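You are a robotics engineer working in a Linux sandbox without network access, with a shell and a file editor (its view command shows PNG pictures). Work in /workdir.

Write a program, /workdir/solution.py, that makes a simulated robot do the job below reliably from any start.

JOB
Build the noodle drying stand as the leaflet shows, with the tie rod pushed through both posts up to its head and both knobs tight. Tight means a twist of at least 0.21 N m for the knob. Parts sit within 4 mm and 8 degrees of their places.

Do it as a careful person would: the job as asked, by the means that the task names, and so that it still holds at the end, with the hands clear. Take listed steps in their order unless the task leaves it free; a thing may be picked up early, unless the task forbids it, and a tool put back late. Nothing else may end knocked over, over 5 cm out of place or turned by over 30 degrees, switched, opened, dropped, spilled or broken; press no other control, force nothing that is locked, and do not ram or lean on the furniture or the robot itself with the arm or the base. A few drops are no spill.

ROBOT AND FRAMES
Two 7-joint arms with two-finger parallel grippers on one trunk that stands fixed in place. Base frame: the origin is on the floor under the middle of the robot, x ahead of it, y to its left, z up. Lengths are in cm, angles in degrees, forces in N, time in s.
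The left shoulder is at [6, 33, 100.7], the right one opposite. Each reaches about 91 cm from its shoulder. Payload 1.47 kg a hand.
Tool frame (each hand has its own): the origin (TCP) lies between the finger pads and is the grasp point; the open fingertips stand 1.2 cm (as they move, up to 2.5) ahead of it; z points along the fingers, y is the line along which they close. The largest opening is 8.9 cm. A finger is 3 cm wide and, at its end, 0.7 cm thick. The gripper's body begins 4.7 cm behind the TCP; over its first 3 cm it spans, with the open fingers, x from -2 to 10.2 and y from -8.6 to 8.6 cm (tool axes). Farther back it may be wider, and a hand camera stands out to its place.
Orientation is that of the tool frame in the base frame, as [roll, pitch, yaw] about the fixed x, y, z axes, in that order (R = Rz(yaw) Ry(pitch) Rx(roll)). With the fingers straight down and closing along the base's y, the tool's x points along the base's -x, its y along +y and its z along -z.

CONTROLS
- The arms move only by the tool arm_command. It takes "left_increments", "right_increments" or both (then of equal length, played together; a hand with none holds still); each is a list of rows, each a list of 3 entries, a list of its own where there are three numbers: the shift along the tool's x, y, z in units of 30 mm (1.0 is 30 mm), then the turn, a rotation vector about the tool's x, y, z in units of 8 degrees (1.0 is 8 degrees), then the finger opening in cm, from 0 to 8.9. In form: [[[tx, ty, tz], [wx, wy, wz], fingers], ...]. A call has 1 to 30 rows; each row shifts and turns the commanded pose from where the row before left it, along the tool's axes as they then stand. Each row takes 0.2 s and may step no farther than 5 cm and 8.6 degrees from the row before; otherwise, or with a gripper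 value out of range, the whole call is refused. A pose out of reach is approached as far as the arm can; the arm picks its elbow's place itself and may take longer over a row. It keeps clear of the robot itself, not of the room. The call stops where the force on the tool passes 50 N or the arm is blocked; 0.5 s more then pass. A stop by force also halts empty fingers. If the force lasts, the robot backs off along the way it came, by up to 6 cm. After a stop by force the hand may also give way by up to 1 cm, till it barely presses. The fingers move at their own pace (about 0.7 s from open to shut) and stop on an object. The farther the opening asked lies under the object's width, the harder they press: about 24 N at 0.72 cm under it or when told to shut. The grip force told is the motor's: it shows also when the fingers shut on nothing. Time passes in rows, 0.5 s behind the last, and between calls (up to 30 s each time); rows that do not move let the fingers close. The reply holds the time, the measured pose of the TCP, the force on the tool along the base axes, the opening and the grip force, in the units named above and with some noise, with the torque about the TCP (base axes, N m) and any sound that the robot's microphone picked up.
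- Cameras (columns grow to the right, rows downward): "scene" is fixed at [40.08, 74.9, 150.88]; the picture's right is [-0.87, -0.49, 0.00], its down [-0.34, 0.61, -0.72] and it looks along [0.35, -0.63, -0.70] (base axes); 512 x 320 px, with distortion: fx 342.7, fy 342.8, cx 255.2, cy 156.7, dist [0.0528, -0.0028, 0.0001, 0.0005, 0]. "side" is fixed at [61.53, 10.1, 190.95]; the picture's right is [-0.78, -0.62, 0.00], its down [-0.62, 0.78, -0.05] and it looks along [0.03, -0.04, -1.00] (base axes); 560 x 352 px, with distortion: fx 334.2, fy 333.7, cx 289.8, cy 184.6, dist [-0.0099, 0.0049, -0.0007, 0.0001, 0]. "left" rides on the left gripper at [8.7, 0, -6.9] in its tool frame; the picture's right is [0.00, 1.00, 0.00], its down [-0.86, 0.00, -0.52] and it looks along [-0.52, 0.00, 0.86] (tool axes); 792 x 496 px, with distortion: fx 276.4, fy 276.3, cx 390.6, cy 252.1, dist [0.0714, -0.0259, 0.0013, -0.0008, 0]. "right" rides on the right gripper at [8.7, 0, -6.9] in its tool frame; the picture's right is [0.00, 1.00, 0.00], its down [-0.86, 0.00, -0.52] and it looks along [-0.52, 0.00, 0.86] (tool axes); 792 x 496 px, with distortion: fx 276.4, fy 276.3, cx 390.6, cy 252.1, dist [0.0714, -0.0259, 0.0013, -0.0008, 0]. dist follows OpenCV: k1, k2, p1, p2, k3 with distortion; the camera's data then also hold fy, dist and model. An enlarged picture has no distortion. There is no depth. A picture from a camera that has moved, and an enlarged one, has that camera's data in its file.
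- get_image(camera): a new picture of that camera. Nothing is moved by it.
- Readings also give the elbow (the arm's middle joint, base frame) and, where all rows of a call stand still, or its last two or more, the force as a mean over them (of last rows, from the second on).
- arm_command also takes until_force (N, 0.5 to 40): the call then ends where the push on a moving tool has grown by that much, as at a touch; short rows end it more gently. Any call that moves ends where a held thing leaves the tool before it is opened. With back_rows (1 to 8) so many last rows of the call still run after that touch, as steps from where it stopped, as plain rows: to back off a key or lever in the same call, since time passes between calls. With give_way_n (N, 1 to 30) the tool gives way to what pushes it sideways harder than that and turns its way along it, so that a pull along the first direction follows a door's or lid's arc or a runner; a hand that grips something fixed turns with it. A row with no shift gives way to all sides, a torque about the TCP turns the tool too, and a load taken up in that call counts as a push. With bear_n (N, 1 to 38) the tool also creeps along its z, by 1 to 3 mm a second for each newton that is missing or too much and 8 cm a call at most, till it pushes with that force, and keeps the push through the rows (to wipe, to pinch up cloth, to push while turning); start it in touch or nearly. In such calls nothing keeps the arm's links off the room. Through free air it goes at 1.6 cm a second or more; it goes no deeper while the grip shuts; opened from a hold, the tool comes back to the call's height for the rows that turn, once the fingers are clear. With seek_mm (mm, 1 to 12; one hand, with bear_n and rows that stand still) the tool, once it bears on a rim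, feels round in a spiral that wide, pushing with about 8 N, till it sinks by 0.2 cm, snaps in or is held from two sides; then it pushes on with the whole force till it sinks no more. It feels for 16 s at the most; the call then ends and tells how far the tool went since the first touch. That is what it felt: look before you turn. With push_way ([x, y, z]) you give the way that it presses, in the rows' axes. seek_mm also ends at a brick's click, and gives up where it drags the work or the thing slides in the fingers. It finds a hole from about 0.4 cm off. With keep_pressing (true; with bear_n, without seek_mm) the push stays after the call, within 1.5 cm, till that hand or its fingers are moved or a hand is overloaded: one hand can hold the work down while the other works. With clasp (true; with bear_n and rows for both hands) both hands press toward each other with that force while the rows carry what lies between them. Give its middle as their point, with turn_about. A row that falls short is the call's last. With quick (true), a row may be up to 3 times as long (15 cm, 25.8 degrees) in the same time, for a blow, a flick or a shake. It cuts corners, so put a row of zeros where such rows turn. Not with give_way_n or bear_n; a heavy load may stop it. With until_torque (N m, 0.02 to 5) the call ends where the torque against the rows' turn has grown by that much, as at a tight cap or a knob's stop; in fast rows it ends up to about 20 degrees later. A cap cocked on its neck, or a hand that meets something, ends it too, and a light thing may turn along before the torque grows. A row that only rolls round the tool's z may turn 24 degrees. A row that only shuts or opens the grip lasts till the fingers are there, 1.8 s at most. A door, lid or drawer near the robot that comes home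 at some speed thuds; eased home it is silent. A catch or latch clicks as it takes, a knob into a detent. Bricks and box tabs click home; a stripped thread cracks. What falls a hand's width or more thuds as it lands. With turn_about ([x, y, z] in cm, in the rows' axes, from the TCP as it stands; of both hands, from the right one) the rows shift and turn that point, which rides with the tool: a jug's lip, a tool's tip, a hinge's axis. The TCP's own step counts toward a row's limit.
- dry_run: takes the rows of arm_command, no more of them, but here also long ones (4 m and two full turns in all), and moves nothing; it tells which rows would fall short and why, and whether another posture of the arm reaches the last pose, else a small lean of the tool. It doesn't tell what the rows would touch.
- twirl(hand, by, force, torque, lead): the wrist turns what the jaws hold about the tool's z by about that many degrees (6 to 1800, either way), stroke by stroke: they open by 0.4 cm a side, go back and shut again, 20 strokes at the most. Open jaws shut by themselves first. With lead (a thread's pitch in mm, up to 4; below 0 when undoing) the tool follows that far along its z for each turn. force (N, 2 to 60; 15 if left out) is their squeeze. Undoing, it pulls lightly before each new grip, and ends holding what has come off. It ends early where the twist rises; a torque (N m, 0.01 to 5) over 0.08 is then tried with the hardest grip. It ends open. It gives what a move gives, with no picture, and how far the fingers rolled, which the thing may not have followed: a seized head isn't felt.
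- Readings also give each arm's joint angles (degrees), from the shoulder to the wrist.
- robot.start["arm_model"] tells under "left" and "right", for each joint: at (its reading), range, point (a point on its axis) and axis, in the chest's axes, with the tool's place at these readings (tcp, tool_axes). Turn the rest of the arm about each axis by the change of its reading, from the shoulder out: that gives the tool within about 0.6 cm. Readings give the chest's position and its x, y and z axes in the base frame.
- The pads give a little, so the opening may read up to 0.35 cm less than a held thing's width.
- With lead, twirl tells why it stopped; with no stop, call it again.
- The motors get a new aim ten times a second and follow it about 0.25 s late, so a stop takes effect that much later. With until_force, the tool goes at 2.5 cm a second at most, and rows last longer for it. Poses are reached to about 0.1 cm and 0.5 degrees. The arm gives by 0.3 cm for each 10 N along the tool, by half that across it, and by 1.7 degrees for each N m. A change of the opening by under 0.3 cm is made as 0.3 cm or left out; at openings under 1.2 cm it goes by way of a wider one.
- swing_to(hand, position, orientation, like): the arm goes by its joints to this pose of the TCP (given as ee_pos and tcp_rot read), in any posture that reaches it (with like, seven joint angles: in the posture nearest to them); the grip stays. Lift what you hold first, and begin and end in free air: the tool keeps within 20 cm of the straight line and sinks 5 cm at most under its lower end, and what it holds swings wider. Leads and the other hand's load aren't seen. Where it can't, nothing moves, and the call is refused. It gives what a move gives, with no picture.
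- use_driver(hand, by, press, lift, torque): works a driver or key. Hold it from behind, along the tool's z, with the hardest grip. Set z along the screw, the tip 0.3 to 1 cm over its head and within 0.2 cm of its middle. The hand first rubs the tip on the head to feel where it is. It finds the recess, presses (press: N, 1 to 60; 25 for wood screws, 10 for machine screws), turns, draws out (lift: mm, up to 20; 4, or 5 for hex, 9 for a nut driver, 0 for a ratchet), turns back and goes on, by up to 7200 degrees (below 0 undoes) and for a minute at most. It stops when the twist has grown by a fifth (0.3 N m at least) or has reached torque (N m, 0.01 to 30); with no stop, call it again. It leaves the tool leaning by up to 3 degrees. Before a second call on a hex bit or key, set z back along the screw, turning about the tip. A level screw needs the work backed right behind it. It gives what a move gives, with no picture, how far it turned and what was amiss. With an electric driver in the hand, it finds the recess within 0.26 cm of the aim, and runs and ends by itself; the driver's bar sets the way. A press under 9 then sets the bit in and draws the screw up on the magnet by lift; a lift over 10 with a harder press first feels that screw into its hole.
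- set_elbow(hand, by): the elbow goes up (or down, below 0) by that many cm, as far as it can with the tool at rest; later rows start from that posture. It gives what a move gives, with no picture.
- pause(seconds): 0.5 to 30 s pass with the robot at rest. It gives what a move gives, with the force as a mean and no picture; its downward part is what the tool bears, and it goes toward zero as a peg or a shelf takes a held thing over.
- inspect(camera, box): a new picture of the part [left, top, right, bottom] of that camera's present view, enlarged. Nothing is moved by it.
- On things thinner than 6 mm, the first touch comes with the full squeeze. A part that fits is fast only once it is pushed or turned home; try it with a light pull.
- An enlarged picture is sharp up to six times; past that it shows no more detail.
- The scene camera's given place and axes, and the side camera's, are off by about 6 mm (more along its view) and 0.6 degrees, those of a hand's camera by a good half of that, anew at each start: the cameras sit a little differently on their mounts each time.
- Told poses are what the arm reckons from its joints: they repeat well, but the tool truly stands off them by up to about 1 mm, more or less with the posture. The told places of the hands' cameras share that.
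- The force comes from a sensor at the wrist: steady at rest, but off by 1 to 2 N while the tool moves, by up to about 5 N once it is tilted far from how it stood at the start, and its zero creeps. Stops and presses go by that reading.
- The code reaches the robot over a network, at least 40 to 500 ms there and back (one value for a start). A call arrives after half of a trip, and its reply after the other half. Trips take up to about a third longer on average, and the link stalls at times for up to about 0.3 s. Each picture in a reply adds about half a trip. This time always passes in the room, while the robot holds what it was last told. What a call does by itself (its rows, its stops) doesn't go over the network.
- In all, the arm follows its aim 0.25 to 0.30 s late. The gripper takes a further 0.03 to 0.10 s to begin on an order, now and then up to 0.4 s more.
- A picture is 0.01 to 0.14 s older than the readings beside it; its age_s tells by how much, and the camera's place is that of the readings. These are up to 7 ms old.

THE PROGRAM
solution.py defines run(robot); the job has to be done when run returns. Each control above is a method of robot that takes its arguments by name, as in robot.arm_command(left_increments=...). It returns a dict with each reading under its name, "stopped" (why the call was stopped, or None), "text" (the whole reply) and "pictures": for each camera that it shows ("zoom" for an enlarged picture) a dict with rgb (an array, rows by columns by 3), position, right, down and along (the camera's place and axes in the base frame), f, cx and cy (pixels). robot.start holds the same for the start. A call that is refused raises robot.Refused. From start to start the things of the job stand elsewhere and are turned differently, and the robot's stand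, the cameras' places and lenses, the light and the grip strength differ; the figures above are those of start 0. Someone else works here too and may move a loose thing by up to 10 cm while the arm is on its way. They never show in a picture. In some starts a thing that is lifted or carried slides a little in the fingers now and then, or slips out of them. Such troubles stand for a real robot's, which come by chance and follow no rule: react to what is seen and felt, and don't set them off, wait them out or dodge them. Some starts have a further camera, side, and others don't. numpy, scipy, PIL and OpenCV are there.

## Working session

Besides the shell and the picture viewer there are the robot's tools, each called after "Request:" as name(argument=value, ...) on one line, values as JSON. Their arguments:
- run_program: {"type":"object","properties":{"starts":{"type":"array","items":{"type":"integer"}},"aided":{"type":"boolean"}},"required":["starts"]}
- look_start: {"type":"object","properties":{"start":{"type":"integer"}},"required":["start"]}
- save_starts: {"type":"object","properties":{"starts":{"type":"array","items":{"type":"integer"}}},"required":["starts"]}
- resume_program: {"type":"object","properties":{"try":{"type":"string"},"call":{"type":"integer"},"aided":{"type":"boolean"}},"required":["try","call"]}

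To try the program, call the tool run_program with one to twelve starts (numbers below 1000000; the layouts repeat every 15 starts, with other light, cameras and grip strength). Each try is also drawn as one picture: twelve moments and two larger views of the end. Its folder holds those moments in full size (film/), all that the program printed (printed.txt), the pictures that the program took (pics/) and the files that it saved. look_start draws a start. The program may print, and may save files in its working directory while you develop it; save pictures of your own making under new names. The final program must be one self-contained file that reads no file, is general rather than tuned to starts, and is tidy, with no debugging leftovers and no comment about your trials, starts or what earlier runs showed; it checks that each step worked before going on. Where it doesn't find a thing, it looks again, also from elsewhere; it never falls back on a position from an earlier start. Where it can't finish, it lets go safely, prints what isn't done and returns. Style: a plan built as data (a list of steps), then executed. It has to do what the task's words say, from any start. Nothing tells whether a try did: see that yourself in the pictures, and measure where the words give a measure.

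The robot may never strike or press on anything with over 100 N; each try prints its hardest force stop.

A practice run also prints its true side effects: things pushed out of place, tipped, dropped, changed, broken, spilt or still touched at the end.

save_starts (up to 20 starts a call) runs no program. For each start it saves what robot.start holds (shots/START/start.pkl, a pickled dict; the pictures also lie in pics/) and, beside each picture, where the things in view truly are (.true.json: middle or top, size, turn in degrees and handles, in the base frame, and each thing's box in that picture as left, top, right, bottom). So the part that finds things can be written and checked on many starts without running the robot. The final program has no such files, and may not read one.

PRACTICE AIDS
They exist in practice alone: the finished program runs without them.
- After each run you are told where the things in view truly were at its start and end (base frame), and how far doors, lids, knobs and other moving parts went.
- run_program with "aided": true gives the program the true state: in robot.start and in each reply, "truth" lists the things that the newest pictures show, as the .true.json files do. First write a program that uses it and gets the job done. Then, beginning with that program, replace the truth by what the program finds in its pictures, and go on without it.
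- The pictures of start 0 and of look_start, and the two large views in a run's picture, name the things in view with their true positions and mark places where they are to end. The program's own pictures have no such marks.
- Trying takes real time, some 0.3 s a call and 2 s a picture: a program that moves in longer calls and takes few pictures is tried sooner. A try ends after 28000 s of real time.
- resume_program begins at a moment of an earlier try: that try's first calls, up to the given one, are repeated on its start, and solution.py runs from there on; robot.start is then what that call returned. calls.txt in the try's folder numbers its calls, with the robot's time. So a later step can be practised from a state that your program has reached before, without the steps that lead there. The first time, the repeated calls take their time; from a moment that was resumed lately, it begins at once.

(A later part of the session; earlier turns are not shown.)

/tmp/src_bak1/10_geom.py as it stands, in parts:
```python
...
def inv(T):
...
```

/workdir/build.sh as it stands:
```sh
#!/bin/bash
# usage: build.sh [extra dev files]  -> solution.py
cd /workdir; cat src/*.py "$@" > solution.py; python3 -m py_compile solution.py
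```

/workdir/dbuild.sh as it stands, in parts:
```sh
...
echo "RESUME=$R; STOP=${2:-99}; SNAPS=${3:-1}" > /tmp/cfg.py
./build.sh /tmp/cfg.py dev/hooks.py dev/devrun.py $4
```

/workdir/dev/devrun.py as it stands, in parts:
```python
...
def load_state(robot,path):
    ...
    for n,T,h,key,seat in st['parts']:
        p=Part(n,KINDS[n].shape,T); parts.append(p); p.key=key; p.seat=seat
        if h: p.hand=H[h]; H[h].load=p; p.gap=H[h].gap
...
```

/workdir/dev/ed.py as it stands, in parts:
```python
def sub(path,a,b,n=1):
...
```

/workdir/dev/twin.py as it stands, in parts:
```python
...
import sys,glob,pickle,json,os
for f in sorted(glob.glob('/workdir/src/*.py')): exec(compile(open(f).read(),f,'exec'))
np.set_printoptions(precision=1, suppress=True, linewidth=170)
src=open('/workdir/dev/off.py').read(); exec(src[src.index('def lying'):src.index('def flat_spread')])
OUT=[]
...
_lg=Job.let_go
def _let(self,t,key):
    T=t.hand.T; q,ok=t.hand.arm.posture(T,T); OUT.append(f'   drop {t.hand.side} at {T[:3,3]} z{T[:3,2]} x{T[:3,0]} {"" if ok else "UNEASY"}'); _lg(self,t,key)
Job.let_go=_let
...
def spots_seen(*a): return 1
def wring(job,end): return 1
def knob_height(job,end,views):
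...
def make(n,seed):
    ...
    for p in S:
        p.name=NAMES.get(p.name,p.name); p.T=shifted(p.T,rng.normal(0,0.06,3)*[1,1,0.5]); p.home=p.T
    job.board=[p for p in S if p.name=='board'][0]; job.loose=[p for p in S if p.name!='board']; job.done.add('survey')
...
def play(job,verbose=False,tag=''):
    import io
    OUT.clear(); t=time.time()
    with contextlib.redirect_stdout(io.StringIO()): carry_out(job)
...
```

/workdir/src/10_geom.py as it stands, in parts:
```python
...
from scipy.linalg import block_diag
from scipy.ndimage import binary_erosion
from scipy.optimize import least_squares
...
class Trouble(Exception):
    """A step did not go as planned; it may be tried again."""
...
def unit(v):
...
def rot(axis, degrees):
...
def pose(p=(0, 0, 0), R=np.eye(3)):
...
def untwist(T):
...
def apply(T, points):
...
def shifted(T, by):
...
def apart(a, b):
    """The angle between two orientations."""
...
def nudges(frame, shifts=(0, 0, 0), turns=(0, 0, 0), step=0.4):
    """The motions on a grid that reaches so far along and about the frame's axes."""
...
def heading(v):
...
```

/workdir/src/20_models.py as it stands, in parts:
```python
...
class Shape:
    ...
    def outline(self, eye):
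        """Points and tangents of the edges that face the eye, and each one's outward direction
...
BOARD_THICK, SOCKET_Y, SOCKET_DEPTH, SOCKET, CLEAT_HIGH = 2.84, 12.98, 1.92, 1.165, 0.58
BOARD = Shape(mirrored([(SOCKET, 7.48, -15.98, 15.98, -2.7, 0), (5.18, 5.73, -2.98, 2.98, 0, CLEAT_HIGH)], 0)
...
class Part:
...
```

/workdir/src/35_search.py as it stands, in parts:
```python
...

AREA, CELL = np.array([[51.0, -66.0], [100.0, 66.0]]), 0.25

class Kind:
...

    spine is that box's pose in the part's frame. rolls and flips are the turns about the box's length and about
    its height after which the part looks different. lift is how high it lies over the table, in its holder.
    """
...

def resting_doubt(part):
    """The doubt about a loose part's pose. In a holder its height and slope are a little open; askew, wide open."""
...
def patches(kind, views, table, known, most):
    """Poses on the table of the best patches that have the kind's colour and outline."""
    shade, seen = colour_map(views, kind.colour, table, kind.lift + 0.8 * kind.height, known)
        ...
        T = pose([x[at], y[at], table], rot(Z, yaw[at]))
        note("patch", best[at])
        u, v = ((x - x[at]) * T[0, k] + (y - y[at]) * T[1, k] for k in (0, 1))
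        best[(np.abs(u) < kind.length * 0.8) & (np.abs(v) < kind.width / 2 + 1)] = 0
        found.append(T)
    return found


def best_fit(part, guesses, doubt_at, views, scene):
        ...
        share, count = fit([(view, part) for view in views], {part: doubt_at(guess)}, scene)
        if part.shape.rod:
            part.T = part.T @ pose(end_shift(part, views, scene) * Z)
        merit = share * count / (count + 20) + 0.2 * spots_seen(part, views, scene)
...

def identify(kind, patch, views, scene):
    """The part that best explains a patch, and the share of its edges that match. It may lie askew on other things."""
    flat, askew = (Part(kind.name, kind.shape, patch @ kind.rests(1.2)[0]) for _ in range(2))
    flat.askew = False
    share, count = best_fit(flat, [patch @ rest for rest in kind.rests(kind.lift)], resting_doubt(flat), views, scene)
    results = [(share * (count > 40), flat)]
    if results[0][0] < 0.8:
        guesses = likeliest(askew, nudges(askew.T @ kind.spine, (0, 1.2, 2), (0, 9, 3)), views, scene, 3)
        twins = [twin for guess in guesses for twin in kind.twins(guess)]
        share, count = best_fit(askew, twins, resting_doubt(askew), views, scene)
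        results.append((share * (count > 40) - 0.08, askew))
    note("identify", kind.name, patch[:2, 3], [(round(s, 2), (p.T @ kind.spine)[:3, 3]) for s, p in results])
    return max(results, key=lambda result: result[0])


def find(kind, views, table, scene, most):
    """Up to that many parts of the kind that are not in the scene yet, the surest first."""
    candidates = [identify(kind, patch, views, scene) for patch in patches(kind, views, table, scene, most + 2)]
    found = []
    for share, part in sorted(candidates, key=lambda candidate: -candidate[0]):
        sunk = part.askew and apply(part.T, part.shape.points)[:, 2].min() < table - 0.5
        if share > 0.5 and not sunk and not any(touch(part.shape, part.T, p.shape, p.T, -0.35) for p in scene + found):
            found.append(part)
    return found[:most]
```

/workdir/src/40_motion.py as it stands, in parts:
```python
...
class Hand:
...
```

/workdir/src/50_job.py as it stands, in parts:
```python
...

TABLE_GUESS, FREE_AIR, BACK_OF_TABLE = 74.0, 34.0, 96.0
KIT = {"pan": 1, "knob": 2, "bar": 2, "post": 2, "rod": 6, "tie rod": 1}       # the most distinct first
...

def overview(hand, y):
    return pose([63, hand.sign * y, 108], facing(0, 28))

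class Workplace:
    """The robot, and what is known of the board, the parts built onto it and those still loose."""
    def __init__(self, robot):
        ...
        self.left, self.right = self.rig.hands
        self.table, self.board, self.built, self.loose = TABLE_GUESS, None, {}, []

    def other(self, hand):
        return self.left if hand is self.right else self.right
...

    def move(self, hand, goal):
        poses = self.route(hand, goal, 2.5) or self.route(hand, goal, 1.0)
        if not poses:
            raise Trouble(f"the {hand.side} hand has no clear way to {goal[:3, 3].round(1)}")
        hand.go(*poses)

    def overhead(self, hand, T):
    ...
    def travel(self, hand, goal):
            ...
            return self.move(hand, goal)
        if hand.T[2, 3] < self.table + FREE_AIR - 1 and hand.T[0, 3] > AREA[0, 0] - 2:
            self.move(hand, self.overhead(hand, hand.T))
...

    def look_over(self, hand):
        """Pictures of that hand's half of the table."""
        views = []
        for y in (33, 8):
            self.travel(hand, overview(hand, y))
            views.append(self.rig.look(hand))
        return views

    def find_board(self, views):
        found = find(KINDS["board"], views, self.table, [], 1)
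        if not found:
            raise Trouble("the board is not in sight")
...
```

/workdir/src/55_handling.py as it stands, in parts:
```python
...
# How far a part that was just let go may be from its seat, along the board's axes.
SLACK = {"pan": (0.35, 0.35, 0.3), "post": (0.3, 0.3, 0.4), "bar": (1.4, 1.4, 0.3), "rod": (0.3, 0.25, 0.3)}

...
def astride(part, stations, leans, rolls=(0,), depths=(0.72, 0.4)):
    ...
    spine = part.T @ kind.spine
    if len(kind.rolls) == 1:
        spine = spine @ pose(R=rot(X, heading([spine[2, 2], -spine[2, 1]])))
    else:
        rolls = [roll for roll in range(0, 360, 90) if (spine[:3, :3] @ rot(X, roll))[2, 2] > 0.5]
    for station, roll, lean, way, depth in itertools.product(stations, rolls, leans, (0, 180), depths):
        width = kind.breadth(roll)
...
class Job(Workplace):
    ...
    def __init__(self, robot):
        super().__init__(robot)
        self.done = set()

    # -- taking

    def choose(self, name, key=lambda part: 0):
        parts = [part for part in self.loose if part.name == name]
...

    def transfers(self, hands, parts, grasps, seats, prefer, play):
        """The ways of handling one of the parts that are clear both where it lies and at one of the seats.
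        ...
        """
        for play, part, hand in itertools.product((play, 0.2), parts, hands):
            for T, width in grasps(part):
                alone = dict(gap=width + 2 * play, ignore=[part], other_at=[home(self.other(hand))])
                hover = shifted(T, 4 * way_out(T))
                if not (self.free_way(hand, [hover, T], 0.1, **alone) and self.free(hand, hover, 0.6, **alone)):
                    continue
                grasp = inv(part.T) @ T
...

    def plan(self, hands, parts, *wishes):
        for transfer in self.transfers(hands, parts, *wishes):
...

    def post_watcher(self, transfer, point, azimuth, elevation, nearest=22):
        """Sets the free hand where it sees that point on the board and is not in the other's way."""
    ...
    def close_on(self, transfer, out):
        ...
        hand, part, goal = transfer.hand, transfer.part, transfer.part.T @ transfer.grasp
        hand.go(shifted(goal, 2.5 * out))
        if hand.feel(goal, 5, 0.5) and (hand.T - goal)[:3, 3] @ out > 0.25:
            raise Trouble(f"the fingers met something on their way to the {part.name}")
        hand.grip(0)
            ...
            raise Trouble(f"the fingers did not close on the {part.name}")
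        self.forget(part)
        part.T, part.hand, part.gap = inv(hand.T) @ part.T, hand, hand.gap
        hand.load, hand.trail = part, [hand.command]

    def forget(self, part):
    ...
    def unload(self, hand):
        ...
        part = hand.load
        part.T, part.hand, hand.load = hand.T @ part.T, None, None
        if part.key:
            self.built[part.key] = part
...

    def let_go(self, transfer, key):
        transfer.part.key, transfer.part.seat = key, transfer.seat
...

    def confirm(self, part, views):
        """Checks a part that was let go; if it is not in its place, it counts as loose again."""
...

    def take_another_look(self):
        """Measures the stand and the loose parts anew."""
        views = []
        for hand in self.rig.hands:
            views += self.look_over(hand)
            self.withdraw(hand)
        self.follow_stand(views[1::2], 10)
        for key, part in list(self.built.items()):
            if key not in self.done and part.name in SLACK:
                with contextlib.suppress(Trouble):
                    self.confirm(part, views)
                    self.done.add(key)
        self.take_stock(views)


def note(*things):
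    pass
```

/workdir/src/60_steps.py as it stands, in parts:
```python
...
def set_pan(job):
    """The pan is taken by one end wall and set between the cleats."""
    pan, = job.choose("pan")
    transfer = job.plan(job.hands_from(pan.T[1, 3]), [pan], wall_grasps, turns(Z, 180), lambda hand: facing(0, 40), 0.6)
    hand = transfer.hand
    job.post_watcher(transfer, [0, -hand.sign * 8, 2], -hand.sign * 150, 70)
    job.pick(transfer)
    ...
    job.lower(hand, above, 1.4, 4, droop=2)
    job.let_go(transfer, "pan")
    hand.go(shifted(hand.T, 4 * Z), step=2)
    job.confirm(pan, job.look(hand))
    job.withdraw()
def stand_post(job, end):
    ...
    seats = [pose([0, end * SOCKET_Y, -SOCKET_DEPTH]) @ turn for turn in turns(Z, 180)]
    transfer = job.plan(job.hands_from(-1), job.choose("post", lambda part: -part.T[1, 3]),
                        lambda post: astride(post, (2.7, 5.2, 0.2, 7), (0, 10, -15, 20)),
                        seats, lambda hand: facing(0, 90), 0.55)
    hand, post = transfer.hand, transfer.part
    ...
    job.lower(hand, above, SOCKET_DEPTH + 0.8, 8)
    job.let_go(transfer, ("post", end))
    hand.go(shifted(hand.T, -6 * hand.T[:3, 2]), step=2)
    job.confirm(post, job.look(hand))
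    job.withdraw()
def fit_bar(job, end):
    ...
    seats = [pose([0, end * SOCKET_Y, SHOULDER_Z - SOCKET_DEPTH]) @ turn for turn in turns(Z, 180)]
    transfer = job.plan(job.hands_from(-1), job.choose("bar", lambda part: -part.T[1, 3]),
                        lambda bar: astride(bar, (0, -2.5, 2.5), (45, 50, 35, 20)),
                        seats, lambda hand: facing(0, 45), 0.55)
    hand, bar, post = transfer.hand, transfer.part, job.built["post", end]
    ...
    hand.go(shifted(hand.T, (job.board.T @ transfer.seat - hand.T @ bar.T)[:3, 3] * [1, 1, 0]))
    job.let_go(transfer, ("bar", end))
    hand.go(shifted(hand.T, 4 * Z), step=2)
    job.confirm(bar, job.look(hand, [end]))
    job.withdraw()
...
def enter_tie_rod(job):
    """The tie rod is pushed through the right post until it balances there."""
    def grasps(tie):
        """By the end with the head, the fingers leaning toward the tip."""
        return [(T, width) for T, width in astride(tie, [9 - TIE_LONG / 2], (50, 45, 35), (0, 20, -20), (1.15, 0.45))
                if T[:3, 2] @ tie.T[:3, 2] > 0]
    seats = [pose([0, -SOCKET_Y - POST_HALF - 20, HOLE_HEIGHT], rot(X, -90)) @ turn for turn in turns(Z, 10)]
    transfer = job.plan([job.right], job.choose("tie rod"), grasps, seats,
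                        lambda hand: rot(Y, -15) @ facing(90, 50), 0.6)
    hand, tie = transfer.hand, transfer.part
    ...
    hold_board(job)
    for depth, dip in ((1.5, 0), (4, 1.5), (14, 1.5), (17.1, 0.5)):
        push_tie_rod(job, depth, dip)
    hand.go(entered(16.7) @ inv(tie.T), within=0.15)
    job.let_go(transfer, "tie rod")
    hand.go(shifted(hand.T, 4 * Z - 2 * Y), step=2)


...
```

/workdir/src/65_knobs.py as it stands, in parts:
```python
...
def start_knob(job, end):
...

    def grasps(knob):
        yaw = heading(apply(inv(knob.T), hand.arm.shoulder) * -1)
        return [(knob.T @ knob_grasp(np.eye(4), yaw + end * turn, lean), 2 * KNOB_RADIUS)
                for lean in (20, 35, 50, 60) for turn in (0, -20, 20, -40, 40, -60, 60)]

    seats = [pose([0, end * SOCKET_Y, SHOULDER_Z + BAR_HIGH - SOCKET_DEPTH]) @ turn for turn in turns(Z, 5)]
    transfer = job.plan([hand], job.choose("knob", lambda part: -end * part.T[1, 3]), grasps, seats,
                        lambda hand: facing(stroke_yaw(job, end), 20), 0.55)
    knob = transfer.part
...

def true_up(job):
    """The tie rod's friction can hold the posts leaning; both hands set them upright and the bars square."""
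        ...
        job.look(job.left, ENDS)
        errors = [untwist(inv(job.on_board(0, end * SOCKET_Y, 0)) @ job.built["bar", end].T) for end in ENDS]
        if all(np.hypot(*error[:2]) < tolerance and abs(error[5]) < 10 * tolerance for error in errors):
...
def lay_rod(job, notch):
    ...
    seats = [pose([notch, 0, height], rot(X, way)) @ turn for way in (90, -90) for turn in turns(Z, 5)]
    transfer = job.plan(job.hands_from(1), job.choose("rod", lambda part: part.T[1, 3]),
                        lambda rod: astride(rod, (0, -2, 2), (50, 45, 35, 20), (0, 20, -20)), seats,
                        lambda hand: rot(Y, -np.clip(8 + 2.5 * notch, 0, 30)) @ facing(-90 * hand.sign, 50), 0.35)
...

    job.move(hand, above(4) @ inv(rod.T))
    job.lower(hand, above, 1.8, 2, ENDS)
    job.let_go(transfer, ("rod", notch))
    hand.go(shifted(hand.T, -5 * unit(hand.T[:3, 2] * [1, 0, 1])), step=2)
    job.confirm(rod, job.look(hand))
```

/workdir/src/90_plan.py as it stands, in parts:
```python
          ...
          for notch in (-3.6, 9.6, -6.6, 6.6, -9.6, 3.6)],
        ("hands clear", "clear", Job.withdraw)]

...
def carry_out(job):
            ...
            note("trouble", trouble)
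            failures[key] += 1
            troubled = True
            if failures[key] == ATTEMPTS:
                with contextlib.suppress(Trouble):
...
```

View /tmp/a.png

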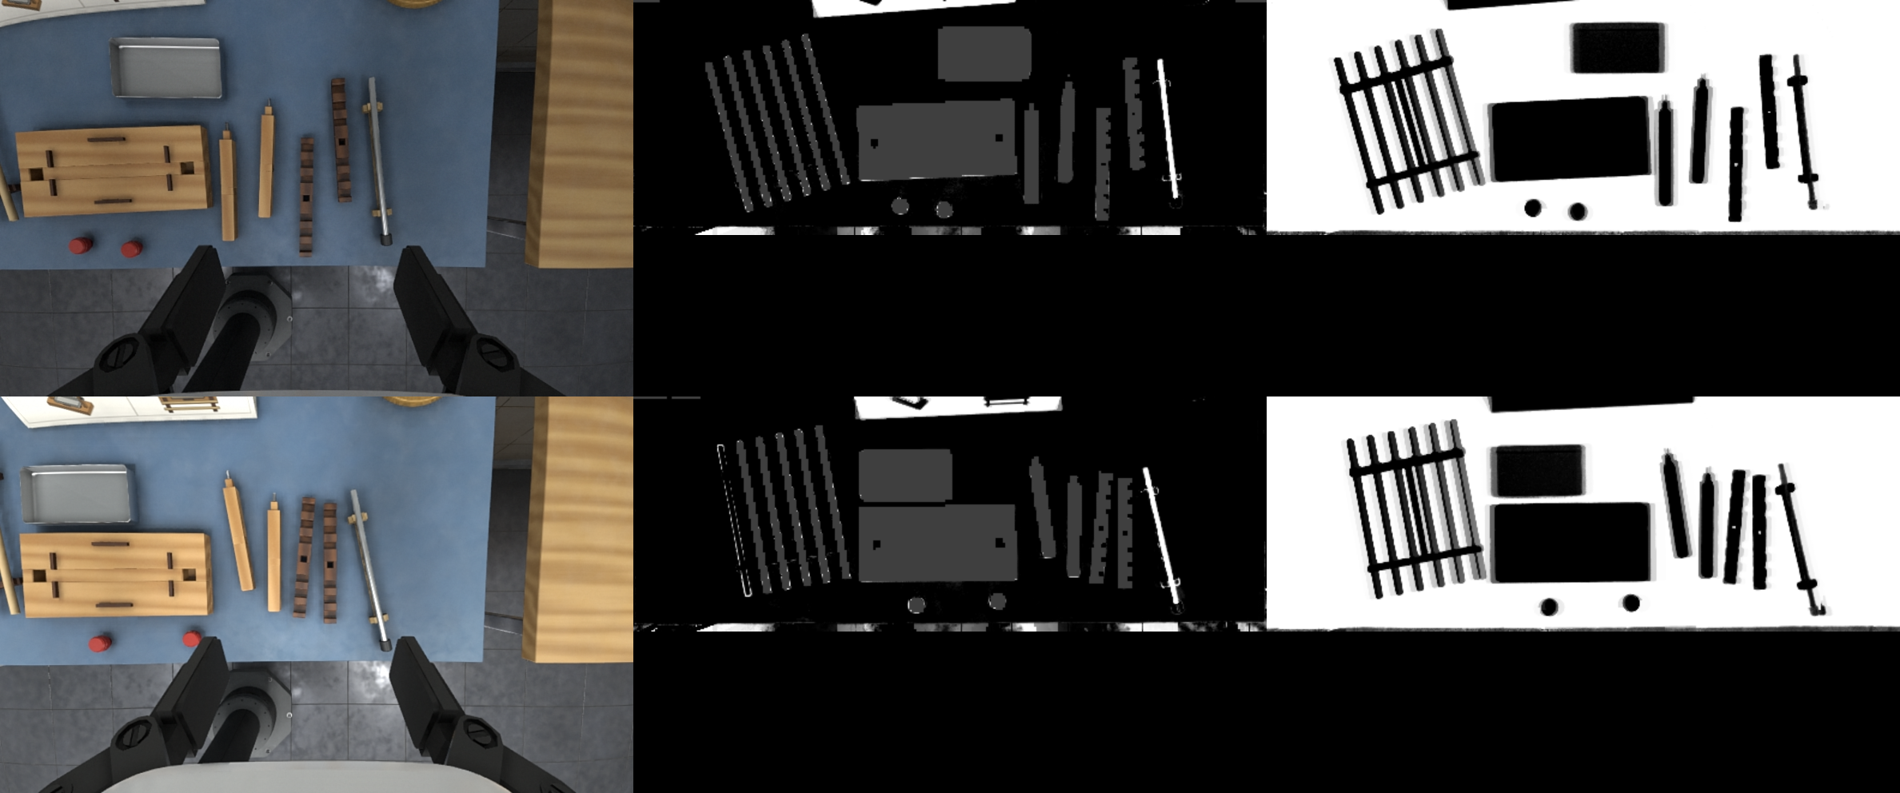

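```bash
cd /workdir && cat > /tmp/e.py <<'E'
import sys; sys.path.insert(0,'/workdir/dev')
from ed import sub
M='src/20_models.py'; F='src/35_search.py'; J='src/50_job.py'; H='src/55_handling.py'; S='src/60_steps.py'; K='src/65_knobs.py'; P='src/90_plan.py'
def cut(path,a,b,new):
    s=open('/workdir/'+path).read(); i=s.index(a); j=s.index(b,i) if b else len(s); open('/workdir/'+path,'w').write(s[:i]+new+s[j:])
sub(F,'[[51.0, -66.0], [100.0, 66.0]]','[[53.0, -66.0], [96.0, 66.0]]')
sub(J,'AREA[0, 0] - 2','AREA[0, 0] - 4')
sub(J,'TABLE_GUESS, FREE_AIR, BACK_OF_TABLE = 74.0, 34.0, 96.0','TABLE_GUESS, FREE_AIR = 74.0, 34.0')
sub(J,'BACK_OF_TABLE','AREA[1, 0]')
cut(F,'    spine is that box','def resting_doubt','''    spine is that box's pose in the part's frame. lies are the rolls about the box's length, each with a turn on
    the table, after which the part looks different. lift is how high it lies over the table, in its holder.
    """

    def __init__(self, name, shape, colour, size, spine, lies=((0, 0),), lift=0.0):
        self.name, self.shape, self.colour, self.spine = name, shape, colour, spine
        self.length, self.width, self.height = size
        self.lies, self.lift = list(lies), lift

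    def breadth(self, roll):
        return self.height if roll % 180 == 90 else self.width

    def rests(self, lift):
        """The poses in which the part can lie along x, that high over the origin; the plain one first."""
        return [pose((lift + self.breadth(roll + 90) / 2) * Z, rot(Z, turn) @ rot(X, roll)) @ inv(self.spine)
                for roll, turn in self.lies]

    def twins(self, T):
        """The poses in which the part fills about the same box as at T."""
        return [T @ self.spine @ pose(R=rot(Z, turn) @ rot(X, roll)) @ inv(self.spine) for roll, turn in self.lies]


ALONG_Y, ALONG_Z = rot(Z, -90), rot(Y, -90)
KINDS = {kind.name: kind for kind in (
    Kind("board", BOARD, "wood", (32, 15, BOARD_THICK), pose(-BOARD_THICK / 2 * Z, ALONG_Y)),
    Kind("pan", PAN, "metal", (2 * PAN_Y, 2 * PAN_X, PAN_HIGH), pose(PAN_HIGH / 2 * Z, ALONG_Y)),
    Kind("post", POST, "wood", (19.6, 2 * POST_HALF, 2 * POST_HALF), pose(9.8 * Z, ALONG_Z),
         itertools.product((0, 90), (0, 180))),
    Kind("tie rod", TIE, "metal", (TIE_LONG, 2 * TIE_RADIUS, 2 * TIE_RADIUS), pose(TIE_LONG / 2 * Z, ALONG_Z),
         [(0, 0), (0, 180)], lift=1.2),
    Kind("bar", BAR, "dark", (BAR_LONG, 2 * BAR_HALF, BAR_HIGH), pose(BAR_HIGH / 2 * Z),
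         [(roll, 0) for roll in range(0, 360, 90)]),
    Kind("knob", KNOB, "red", (2 * KNOB_RADIUS, 2 * KNOB_RADIUS, KNOB_HIGH), pose(KNOB_HIGH / 2 * Z),
         [(0, 0), (180, 0)] + [(90, turn) for turn in range(0, 360, 45)]),
    Kind("rod", ROD, "wood", (ROD_LONG, 2 * ROD_RADIUS, 2 * ROD_RADIUS), pose(R=ALONG_Z), lift=1.2))}


''')
sub(F,'''"""Poses on the table of the best patches that have the kind's colour and outline."""''','''"""The best patches that have the kind's colour and outline: how well they do, and their poses on the table."""''')
sub(F,'''        note("patch", best[at])
''','''        found.append((best[at], T))
''')
sub(F,'''= 0
        found.append(T)
''','''= 0
''')
cut(F,'def identify',None,'''def identify(kind, patch, views, scene):
    """The part that best explains a patch, and the share of its edges that match. It may lie askew on other things."""
    flat, askew = (Part(kind.name, kind.shape, patch @ kind.rests(1.2)[0]) for _ in range(2))
    flat.askew = False
    share, count = best_fit(flat, [patch @ rest for rest in kind.rests(kind.lift)], resting_doubt(flat), views, scene)
    results = [(share * (count > 40), flat)]
    if results[0][0] < 0.8:
        guesses = likeliest(askew, nudges(askew.T @ kind.spine, (0, 1.2, 2), (0, 9, 3)), views, scene, 3)
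        twins = [twin for guess in guesses for twin in kind.twins(guess)]
        share, count = best_fit(askew, twins, resting_doubt(askew), views, scene)
        if apply(askew.T, kind.shape.points)[:, 2].min() > patch[2, 3] - 0.5:
            results.append((share * (count > 40) - 0.08, askew))
    return max(results, key=lambda result: result[0])


def find(kind, views, table, scene, most):
    """Up to that many parts of the kind that are not in the scene yet, the surest first."""
    candidates, found = [], []
    for likeness, patch in patches(kind, views, table, scene, most + 2):
        share, part = identify(kind, patch, views, scene)
        note("found", part, likeness, share, part.askew, untwist(part.T @ kind.spine))
        if share > 0.5 and share + likeness > 1.2:
            candidates.append((share + likeness, part))
    for _, part in sorted(candidates, key=lambda candidate: -candidate[0]):
        if not any(touch(part.shape, part.T, other.shape, other.T, -0.35) for other in scene + found):
            found.append(part)
    return found[:most]

''')
# ---- workplace
cut(J,'def overview','class Workplace','')
sub(J,'''        self.table, self.board, self.built, self.loose = TABLE_GUESS, None, {}, []
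''','''        self.table, self.board, self.built, self.loose = TABLE_GUESS, None, {}, []
        self.setbacks = 0
''')
cut(J,'    def look_over','    def find_board','''    def look_over(self, hand):
        """Pictures of that hand's half of the table; after a setback also a slanting one, each time from elsewhere."""
        lookouts, views = [(63, 33, 28), (63, 8, 28)], []
        if self.setbacks:
            lookouts.insert(0, (48, (40, 22, 8)[self.setbacks % 3], 55))
        for x, y, lean in lookouts:
            self.travel(hand, pose([x, hand.sign * y, self.table + FREE_AIR], facing(0, lean)))
            views.append(self.rig.look(hand))
        return views

''')
sub(J,'''    def move(self, hand, goal):
''','''    def move(self, hand, goal):
        """Goes by a clear way. A wide turn is made by way of the plain pose, lest the wrist be wound up."""
        if apart(hand.T, goal) > 130:
            plain = self.overhead(hand, pose(hand.T[:3, 3], facing(heading(hand.T[:3, 3] - hand.arm.shoulder), 30)))
            hand.go(*self.route(hand, plain, 2.5) or [hand.T])
''')
# ---- handling
sub(H,'''    if len(kind.rolls) == 1:
''','''    if part.shape.rod:
''')
sub(H,'''        rolls = [roll for roll in range(0, 360, 90) if (spine[:3, :3] @ rot(X, roll))[2, 2] > 0.5]
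''','''        upward = {roll: (spine[:3, :3] @ rot(X, roll))[2, 2] for roll in range(0, 360, 90)}
        rolls = [roll for roll in upward if upward[roll] > max(upward.values()) - 0.4]
''')
sub(H,'''        self.done = set()
''','''        self.done, self.failed_grasps = set(), []
''')
cut(H,'    def choose','    def transfers','')
sub(H,'''        for play, part, hand in itertools.product((play, 0.2), parts, hands):
            for T, width in grasps(part):
''','''        for play, part, hand in itertools.product((play, 0.2), parts, hands):
            for T, width in grasps(part):
                if any(np.linalg.norm((T - F)[:3, 3]) < 2 and abs(T[:3, 1] @ F[:3, 1]) > 0.97
                       for F in self.failed_grasps):
                    continue
''')
cut(H,'    def plan(','    def post_watcher','''    def plan(self, name, hands, order, *wishes):
        """The first transfer of a loose part of that name. If there is none, a part is first laid out better."""
        for attempt in range(2):
            parts = sorted((part for part in self.loose if part.name == name),
                           key=lambda part: (not part.askew, order(part)))
            if not parts:
                raise Trouble(f"no loose {name} is in sight")
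            hands = sorted(hands, key=lambda hand: -hand.sign * parts[0].T[1, 3])
            for transfer in self.transfers(hands, parts, *wishes):
                return transfer
            if not attempt:
                self.lay_out(name, hands, *wishes)
        raise Trouble(f"no grasp of the {name} is clear")

    def lay_out(self, name, hands, grasps, *wishes):
        """Moves a part to a bare place on the table from which the wishes can be met; a bar may be stood on end."""
        kind, views = KINDS[name], self.take_another_look()
        room = CELL * distance_transform_edt(np.pad(colour_map(views, "bare", self.table, 0, [])[0] > 0.5, 1))
        rests = kind.rests(0)[:4] + [pose(BAR_LONG / 2 * Z, rot(Y, way)) for way in (90, -90) if name == "bar"]
        spins = turns(Z, 20 if name in ("knob", "rod", "tie rod") else 360)
        spots = sorted(itertools.product((58, 66, 74), range(-56, 57, 4)),
                       key=lambda spot: np.hypot(2 * (spot[0] - 65), spot[1] - 25 * hands[0].sign))

        def seats(part, spot):
            lying, found = part.T, []
            for turn, rest in itertools.product(turns(Z, 90), rests):
                part.T = pose([*spot, self.table]) @ turn @ rest
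                cells = ((apply(part.T, part.shape.points)[:, :2] - AREA[0]) / CELL + 1).astype(int)
                bare = room[tuple(cells.clip(0, np.subtract(room.shape, 1)).T)].min() > 2
                if bare and any(self.transfers(hands, [part], grasps, *wishes)):
                    found += [inv(self.board.T) @ part.T @ spin for spin in spins]
            part.T = lying
            return found

        def any_grasps(part):
            if name in ("pan", "knob"):
                return grasps(part)
            return astride(part, (0, -2.5, 2.5, -5, 5, -8, 8), (45, 20, 0, 60), (0, 30, -30))

        for part in [part for part in self.loose if part.name == name]:
            for places in itertools.islice(filter(None, (seats(part, spot) for spot in spots)), 3):
                for transfer in self.transfers(self.hands_from(part.T[1, 3]), [part], any_grasps, places,
                                               lambda hand: facing(0, 45), 0.5):
                    return self.set_down(transfer)

    def set_down(self, transfer):
        hand, part, place = transfer.hand, transfer.part, self.board.T @ transfer.seat
        self.pick(transfer)
        self.move(hand, shifted(place, 3 * Z) @ inv(part.T))
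        hand.feel(shifted(place, -0.6 * Z) @ inv(part.T), 2)
        self.let_go(transfer, None)
        self.withdraw(hand)

''')
sub(H,'''        hand.go(shifted(goal, 2.5 * out))
''','''        hand.go(shifted(goal, 2.5 * out))
        self.failed_grasps.append(goal)
''')
sub(H,'''        self.forget(part)
        part.T, part.hand, part.gap''','''        self.failed_grasps.pop()
        self.forget(part)
        part.T, part.hand, part.gap''')
sub(H,'''        part.T, part.hand, hand.load = hand.T @ part.T, None, None
''','''        part.T, part.hand, part.askew, hand.load = hand.T @ part.T, None, True, None
''')
cut(H,'    def let_go','    def confirm','''    def let_go(self, transfer, key, away=None):
        """Opens the fingers and draws them off the part: by that shift, or else upward."""
        hand, part = transfer.hand, transfer.part
        part.key, part.seat = key, transfer.seat
        self.unload(hand)
        hand.grip(transfer.opening)
        hand.go(shifted(hand.T, 4 * way_out(hand.T) if away is None else away), step=2)

''')
sub(H,'''            self.forget(part)
            self.loose.append(part)
''','''            self.forget(part)
            self.done.discard(part.key)
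            self.loose.append(part)
''')
cut(H,'    def take_another_look','def note','''    def take_another_look(self):
        """Measures the stand and the loose parts anew, and checks the rods and any part that was just let go."""
        views = []
        self.withdraw()
        for hand in self.rig.hands:
            views += self.look_over(hand)
            self.withdraw(hand)
        self.follow_stand([views[len(views) // 2 - 1], views[-1]], 10)
        for key, part in list(self.built.items()):
            if part.name == "rod" or key not in self.done and part.name in SLACK:
                with contextlib.suppress(Trouble):
                    self.confirm(part, views)
                    self.done.add(key)
        note("views", self.board, views, self.scene)
        self.take_stock(views)
        return views


''')
sub('src/10_geom.py','import binary_erosion','import binary_erosion, distance_transform_edt')
sub(H,'"rod": (0.3, 0.25, 0.3)','"rod": (0.35, 0.3, 0.35)')
# ---- steps
sub(S,'''    pan, = job.choose("pan")
    transfer = job.plan(job.hands_from(pan.T[1, 3]), [pan], wall_grasps, turns(Z, 180), lambda hand: facing(0, 40), 0.6)
    hand = transfer.hand
''','''    transfer = job.plan("pan", job.rig.hands, 1, wall_grasps, turns(Z, 180), lambda hand: facing(0, 40), 0.6)
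    hand, pan = transfer.hand, transfer.part
''')
sub(S,'''    job.let_go(transfer, "pan")
    hand.go(shifted(hand.T, 4 * Z), step=2)
''','''    job.let_go(transfer, "pan")
''')
sub(S,'''job.plan(job.hands_from(-1), job.choose("post", lambda part: -part.T[1, 3]),
                        lambda post: astride(post, (2.7, 5.2, 0.2, 7), (0, 10, -15, 20)),
''','''job.plan("post", job.rig.hands, 1, lambda post: astride(post, (2.7, 5.2, 0.2, 7), (0, 10, -15, 20)),
''')
sub(S,'''    job.let_go(transfer, ("post", end))
    hand.go(shifted(hand.T, -6 * hand.T[:3, 2]), step=2)
''','''    job.let_go(transfer, ("post", end), -6 * hand.T[:3, 2])
''')
sub(S,'''job.plan(job.hands_from(-1), job.choose("bar", lambda part: -part.T[1, 3]),
                        lambda bar: astride(bar, (0, -2.5, 2.5), (45, 50, 35, 20)),
''','''job.plan("bar", job.rig.hands, 1, lambda bar: astride(bar, (0, -2.5, 2.5, -5, 5), (45, 50, 35, 20, 0)),
''')
sub(S,'''    job.let_go(transfer, ("bar", end))
    hand.go(shifted(hand.T, 4 * Z), step=2)
''','''    job.let_go(transfer, ("bar", end))
''')
sub(S,'''job.plan([job.right], job.choose("tie rod"), grasps, seats,
                        lambda hand: rot(Y, -15) @ facing(90, 50), 0.6)''','''job.plan("tie rod", [job.right], 1, grasps, seats, lambda hand: rot(Y, -15) @ facing(90, 50), 0.6)''')
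sub(S,'[9 - TIE_LONG / 2]','[10.5 - TIE_LONG / 2]')
sub(S,'(14, 1.5), (17.1, 0.5)','(13, 1.5), (15.7, 0.5)')
sub(S,'''entered(16.7) @ inv(tie.T), within=0.15)
    job.let_go(transfer, "tie rod")
    hand.go(shifted(hand.T, 4 * Z - 2 * Y), step=2)
''','''entered(15.3) @ inv(tie.T), within=0.15)
    job.let_go(transfer, "tie rod", 4 * Z - 2 * Y)
''')
sub(S,'''"""The tie rod is pushed through the right post until it balances there."""''','''"""The tie rod is pushed half way through the right post, which then holds it."""''')
sub(S,'''"""By the end with the head, the fingers leaning toward the tip."""''','''"""Near its point of balance, the fingers leaning toward the tip."""''')
sub(S,'''    job.let_go(transfer, "tie rod")
    hand.go(shifted(hand.T, 6 * back), step=2)
''','''    job.let_go(transfer, "tie rod", 6 * back)
''')
cut(K,'''    def grasps(knob):''','    seats = ','''    def grasps(knob):
        """The plainest first; those from the underside only serve to turn a knob over."""
        ways = sorted(itertools.product((20, 35, 50, 60), range(-180, 180, 20)), key=lambda w: w[0] + abs(w[1]) / 2)
        return [(T @ knob_grasp(np.eye(4), heading(-apply(inv(T), hand.arm.shoulder)) - end * turn, lean),
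                 2 * KNOB_RADIUS) for T in KINDS["knob"].twins(knob.T)[:2] for lean, turn in ways]

''')
sub(K,'''job.plan([hand], job.choose("knob", lambda part: -end * part.T[1, 3]), grasps, seats,
                        lambda hand: facing(stroke_yaw(job, end), 20), 0.55)''','''job.plan("knob", [hand], end, grasps, seats, lambda hand: facing(stroke_yaw(job, end), 20), 0.55)''')
sub(K,'''job.plan(job.hands_from(1), job.choose("rod", lambda part: part.T[1, 3]),
''','''job.plan("rod", job.rig.hands, -1,
''')
sub(K,'''    job.move(hand, above(4) @ inv(rod.T))
    job.lower(hand, above, 1.8, 2, ENDS)
    job.let_go(transfer, ("rod", notch))
    hand.go(shifted(hand.T, -5 * unit(hand.T[:3, 2] * [1, 0, 1])), step=2)
    job.confirm(rod, job.look(hand))
''','''    job.look(job.other(hand), ENDS)
    job.move(hand, above(4) @ inv(rod.T))
    job.lower(hand, above, 1.8, 2, [-hand.sign])
    job.let_go(transfer, ("rod", notch), -5 * unit(hand.T[:3, 2] * [1, 0, 1]))
    job.confirm(rod, job.look(hand))


def inspect_stand(job):
    """A last look from above: every rod has to lie in its notches, and both posts have to stand upright."""
    steps, views = set(job.done), job.take_another_look()
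    for end in ENDS:
        job.measure_upright(end, views)
        if np.hypot(*bar_error(job, end)[:2]) > 0.35:
            job.done.discard("upright")
    if steps - job.done:
        raise Trouble("something has moved since it was placed")
''')
sub(K,'''def true_up(job):''','''def bar_error(job, end):
    return untwist(inv(job.on_board(0, end * SOCKET_Y, 0)) @ job.built["bar", end].T)


def true_up(job):''')
sub(K,'''[untwist(inv(job.on_board(0, end * SOCKET_Y, 0)) @ job.built["bar", end].T) for end in ENDS]''','[bar_error(job, end) for end in ENDS]')
sub(H,'''    def plan(self, name, hands, order, *wishes):
        """The first transfer of a loose part of that name. If there is none, a part is first laid out better."""
''','''    def plan(self, name, hands, side, *wishes):
        """The best transfer of a loose part of that name: of one that may lie on others, or else of the one farthest
        to that side. If there is none, a part is first laid out better."""
''')
sub(H,'order(part)','-side * part.T[1, 3]')
sub(P,'("hands clear", "clear", Job.withdraw)','("last look, hands clear", "clear", inspect_stand)')
sub(P,'''            failures[key] += 1
''','''            failures[key] += 1
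            job.setbacks += 1
''')
sub('dev/hooks.py','p.key=key; p.seat=seat','p.key=key; p.seat=seat; p.askew=False')
sub('dev/twin.py',"p.home=p.T","p.home=p.T; p.askew=False")
sub('dev/twin.py',"def _let(self,t,key):","def _let(self,t,key,*a):")
sub('dev/twin.py',"_lg(self,t,key)","_lg(self,t,key,*a)")
sub('dev/twin.py',"def wring(job,end)","""def colour_map(views,*a):
    m=np.ones(((AREA[1]-AREA[0])/CELL).round().astype(int),np.float32)
    for p in JOB[0].scene:
        for c in ((apply(p.T,p.shape.points)[:,:2]-AREA[0])/CELL).astype(int): cv2.circle(m,(int(c[1]),int(c[0])),6 if p.name in('rod','pan','board') else 2,0,-1)
        if p.name in('pan','board'): cv2.fillConvexPoly(m,cv2.convexHull(((apply(p.T,p.shape.points)[:,:2]-AREA[0])/CELL).astype(np.int32)[:,::-1].copy()),0)
    return m,None
JOB=[None]
def wring(job,end)""")
sub('dev/twin.py',"    OUT.clear();","    JOB[0]=job; OUT.clear();")
E
python3 /tmp/e.py && ./build.sh && awk 'length>120{print FILENAME": "FNR}' src/*.py; cat > dev/t_stray.py <<'E'
"""Planning of recoveries in the twin."""
import sys; args=sys.argv[1:]; sys.argv=['x']; __name__='m'
exec(open('/workdir/dev/twin.py').read())
FULL=list(PLAN)
def case(n,name,lie,yaw,xy,upto,lift=0):
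    job=make(n,n); kind=KINDS[name]
    stepi=[i for i,s in enumerate(FULL) if s[0].startswith(upto)][0]
    # build what comes before directly
    def put(nm,key,T,pick=-1):
        ps=sorted([p for p in job.loose if p.name==nm],key=lambda p:p.T[1,3]); p=ps[pick]; job.loose.remove(p); p.T=job.board.T@T; p.key=key; p.seat=T; job.built[key]=p
    for s in FULL[1:stepi]:
        k=s[1]; job.done.add(k)
        if k=='pan': put('pan',k,np.eye(4))
        elif k=='tie rod': put('tie rod',k,pose([0,-SOCKET_Y-POST_HALF,HOLE_HEIGHT],rot(X,-90)))
        elif k[0]=='post': put('post',k,pose([0,k[1]*SOCKET_Y,-SOCKET_DEPTH]))
        elif k[0]=='bar': put('bar',k,pose([0,k[1]*SOCKET_Y,SHOULDER_Z-SOCKET_DEPTH]))
        elif k[0]=='knob': put('knob',k,pose([0,k[1]*SOCKET_Y,SHOULDER_Z+BAR_HIGH-SOCKET_DEPTH]),-1 if k[1]>0 else 0)
        elif k[0]=='rod': put('rod',k,pose([k[1],0,SHOULDER_Z-SOCKET_DEPTH+NOTCH_FLOOR+ROD_RADIUS],rot(X,90)),0)
    ps=[p for p in job.loose if p.name==name]
    for p in ps[1:]: job.loose.remove(p)
    p=ps[0]; p.T=pose([*xy,74],rot(Z,yaw))@kind.rests(lift)[lie]; p.askew=True
    PLAN[:]=FULL[:stepi+1]; t=time.time(); play(job,False,'') if 0 else None
    import io; JOB[0]=job; OUT.clear()
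    with contextlib.redirect_stdout(io.StringIO()): carry_out(job)
    print(f'--- {name} lie {lie} yaw {yaw} at {xy} for {upto}:','OK' if FULL[stepi][1] in job.done else 'FAILED','%.0fs'%(time.time()-t)); print('\n'.join(dict.fromkeys(l[:170] for l in OUT if not l.startswith('=='))),flush=True)
ATTEMPTS=1
for a in args: eval(f'case({a})')
E
python3 dev/t_stray.py "0,'post',0,5,(85,-22),'right post'" "0,'post',2,5,(68,-22),'right post'" "0,'post',2,5,(68,-22),'left post'" "0,'post',1,5,(68,-22),'left post'" "0,'post',3,-5,(68,-22),'right post'" "0,'knob',1,0,(57,5),'left knob on'" "0,'knob',2,0,(57,5),'left knob on'"  "0,'knob',4,0,(57,5),'right knob on'" "0,'knob',8,0,(57,5),'right knob on'" > /tmp/o1 2>&1 &
python3 dev/t_stray.py "0,'bar',1,5,(72,-30),'left bar'" "0,'bar',3,5,(72,-30),'right bar'" "0,'bar',2,5,(72,-30),'left bar'" "0,'bar',0,70,(80,-35),'left bar'" "0,'rod',0,60,(72,45),'drying rod at -3.6'" "0,'rod',0,-60,(72,45),'drying rod at +9.6'" "0,'tie rod',0,20,(72,-50),'tie rod through the r'" > /tmp/o2 2>&1; wait; cat /tmp/o1 /tmp/o2
```

```text
Traceback (most recent call last):
  File "/workdir/dev/t_stray.py", line 27, in <module>
    for a in args: eval(f'case({a})')
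                   ~~~~^^^^^^^^^^^^^^
  File "<string>", line 1, in <module>
  File "/workdir/dev/t_stray.py", line 23, in case
    import io; JOB[0]=job; OUT.clear()
               ^^^
NameError: name 'JOB' is not defined. Did you mean: 'Job'?
Traceback (most recent call last):
  File "/workdir/dev/t_stray.py", line 27, in <module>
    for a in args: eval(f'case({a})')
                   ~~~~^^^^^^^^^^^^^^
  File "<string>", line 1, in <module>
  File "/workdir/dev/t_stray.py", line 23, in case
    import io; JOB[0]=job; OUT.clear()
               ^^^
NameError: name 'JOB' is not defined. Did you mean: 'Job'?Traceback (most recent call last):
  File "/tmp/e.py", line 325, in <module>
    sub('dev/hooks.py','p.key=key; p.seat=seat','p.key=key; p.seat=seat; p.askew=False')
    ~~~^^^^^^^^^^^^^^^^^^^^^^^^^^^^^^^^^^^^^^^^^^^^^^^^^^^^^^^^^^^^^^^^^^^^^^^^^^^^^^^^^
  File "/workdir/dev/ed.py", line 2, in sub
    path='/workdir/'+path; s=open(path).read(); assert a in s,(path,a); open(path,'w').write(s.replace(a,b) if n==0 else s.replace(a,b,n))
                                                       ^^^^^^
AssertionError: ('/workdir/dev/hooks.py', 'p.key=key; p.seat=seat')
```

```bash
cd /workdir && python3 - <<'E'
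s=open('/tmp/e.py').read(); i=s.index("sub('dev/hooks.py'")
exec("import sys; sys.path.insert(0,'/workdir/dev')\nfrom ed import sub\n"+s[i:].replace("dev/hooks.py","dev/devrun.py"))
E
grep -n "def load_state" dev/*.py; ./build.sh && awk 'length>120{print FILENAME": "FNR}' src/*.py
python3 dev/t_stray.py "0,'post',0,5,(85,-22),'right post'" "0,'post',2,5,(68,-22),'right post'" "0,'post',2,5,(68,-22),'left post'" "0,'post',1,5,(68,-22),'left post'" "0,'post',3,-5,(68,-22),'right post'" "0,'knob',1,0,(57,5),'left knob on'" "0,'knob',2,0,(57,5),'left knob on'"  "0,'knob',4,0,(57,5),'right knob on'" "0,'knob',8,0,(57,5),'right knob on'" > /tmp/o1 2>&1 &
python3 dev/t_stray.py "0,'bar',1,5,(72,-30),'left bar'" "0,'bar',3,5,(72,-30),'right bar'" "0,'bar',2,5,(72,-30),'left bar'" "0,'bar',0,70,(80,-35),'left bar'" "0,'rod',0,60,(72,45),'drying rod at -3.6'" "0,'rod',0,-60,(72,45),'drying rod at +9.6'" "0,'tie rod',0,20,(72,-50),'tie rod through the r'" > /tmp/o2 2>&1; wait; cat /tmp/o1 /tmp/o2
```

```text
dev/devrun.py:37:def load_state(robot,path):
--- post lie 0 yaw 5 at (85, -22) for right post: FAILED 10s
   pick right post at [ 84.3 -22.1  77.2] z[ 0.7  0.1 -0.7] y[ 0.1 -1.   0. ] play 0.50
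!! the right hand has no clear way to [ 58.  -24.7  80.2] move:95 < set_down:131 < lay_out:126 < plan:94 < stand_post:31
--- post lie 2 yaw 5 at (68, -22) for right post: OK 2s
   pick right post at [ 70.7 -21.8  76.9] z[ 0. -0. -1.] y[ 0.1 -1.   0. ] play 0.55
   drop right at [ 71.7 -12.2  87.4] z[-0.1  1.  -0. ] x[-0. -0.  1.] 
--- post lie 2 yaw 5 at (68, -22) for left post: OK 2s
   pick right post at [ 70.7 -21.8  76.9] z[ 0. -0. -1.] y[ 0.1 -1.   0. ] play 0.55
   drop right at [70.3 13.7 87.4] z[-0.1  1.  -0. ] x[-0. -0.  1.] 
--- post lie 1 yaw 5 at (68, -22) for left post: OK 1s
   pick right post at [ 65.3 -22.2  76.9] z[ 0.  0. -1.] y[-0.1  1.  -0. ] play 0.55
   drop right at [68.5 15.4 87.4] z[1.  0.1 0. ] x[0. 0. 1.] 
--- post lie 3 yaw -5 at (68, -22) for right post: FAILED 36s
   pick right post at [ 65.3 -21.8  76.9] z[ 0.  0. -1.] y[0.1 1.  0. ] play 0.55
!! the right hand has no clear way to [ 71.7 -12.2  92.4] move:95 < stand_post:40 < carry_out:44
--- knob lie 1 yaw 0 at (57, 5) for left knob on: FAILED 30s
!! no grasp of the knob is clear plan:95 < start_knob:94 < carry_out:44
--- knob lie 2 yaw 0 at (57, 5) for left knob on: FAILED 20s
!! no grasp of the knob is clear plan:95 < start_knob:94 < carry_out:44
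--- knob lie 4 yaw 0 at (57, 5) for right knob on: FAILED 21s
!! no grasp of the knob is clear plan:95 < start_knob:94 < carry_out:44
--- knob lie 8 yaw 0 at (57, 5) for right knob on: FAILED 21s
!! no grasp of the knob is clear plan:95 < start_knob:94 < carry_out:44
--- bar lie 1 yaw 5 at (72, -30) for left bar: OK 8s
   pick right bar at [ 71.3 -30.1  77.3] z[ 0.7  0.1 -0.7] y[ 0.1 -1.   0. ] play 0.50
   drop right at [ 65.  -26.1  85.5] z[-0.   0.7 -0.7] x[ 0.  -0.7 -0.7] 
   pick right bar at [ 65.  -21.6  88.2] z[ 0.  -0.6 -0.8] y[ 1. -0. -0.] play 0.55
   drop right at [66.9 12.9 94.9] z[ 0.7  0.7 -0. ] x[ 0.7 -0.7 -0. ] UNEASY
--- bar lie 3 yaw 5 at (72, -30) for right bar: FAILED 1s
!! there is no room for the left hand to watch from watch:140 < post_watcher:140 < fit_bar:53 < carry_out:44
--- bar lie 2 yaw 5 at (72, -30) for left bar: OK 8s
   pick right bar at [ 71.3 -30.1  77.1] z[ 0.7  0.1 -0.7] y[ 0.1 -1.   0. ] play 0.50
   drop right at [ 66.  -25.1  85.5] z[-0.   0.7 -0.7] x[ 0.  -0.7 -0.7] 
   pick right bar at [ 66.  -21.   90.7] z[ 0.  -0.6 -0.8] y[ 1. -0. -0.] play 0.55
   drop right at [64.3 15.1 96.9] z[ 0.8  0.  -0.6] x[0.6 0.  0.8] 
--- bar lie 0 yaw 70 at (80, -35) for left bar: OK 9s
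   pick right bar at [ 79.8 -35.7  77.1] z[ 0.2  0.7 -0.7] y[ 0.9 -0.3  0. ] play 0.55
   drop right at [69.5 15.4 97. ] z[ 0.7  0.  -0.7] x[0.7 0.  0.7] 
--- rod lie 0 yaw 60 at (72, 45) for drying rod at -3.6: OK 1s
   pick left rod at [71.5 44.2 76.9] z[ 0.4  0.7 -0.6] y[ 0.9 -0.5  0. ] play 0.35
   drop left at [67.3  3.2 97.8] z[ 0.  -0.8 -0.6] x[ 0.  -0.6  0.8] 
--- rod lie 0 yaw -60 at (72, 45) for drying rod at +9.6: OK 4s
   pick left rod at [71.5 45.8 76.9] z[ 0.4 -0.7 -0.6] y[-0.9 -0.5 -0. ] play 0.35
   drop left at [79.3  3.9 97.5] z[ 0.4 -0.7 -0.6] x[-0.3 -0.7  0.7] 
--- tie rod lie 0 yaw 20 at (72, -50) for tie rod through the r: OK 2s
   pick right tie rod at [ 67.3 -51.7  76.9] z[ 0.7  0.3 -0.6] y[ 0.3 -0.9  0. ] play 0.60
   drop right at [ 71.5 -15.9  86.7] z[ 0.1  0.8 -0.6] x[-0.2  0.6  0.8] 
```

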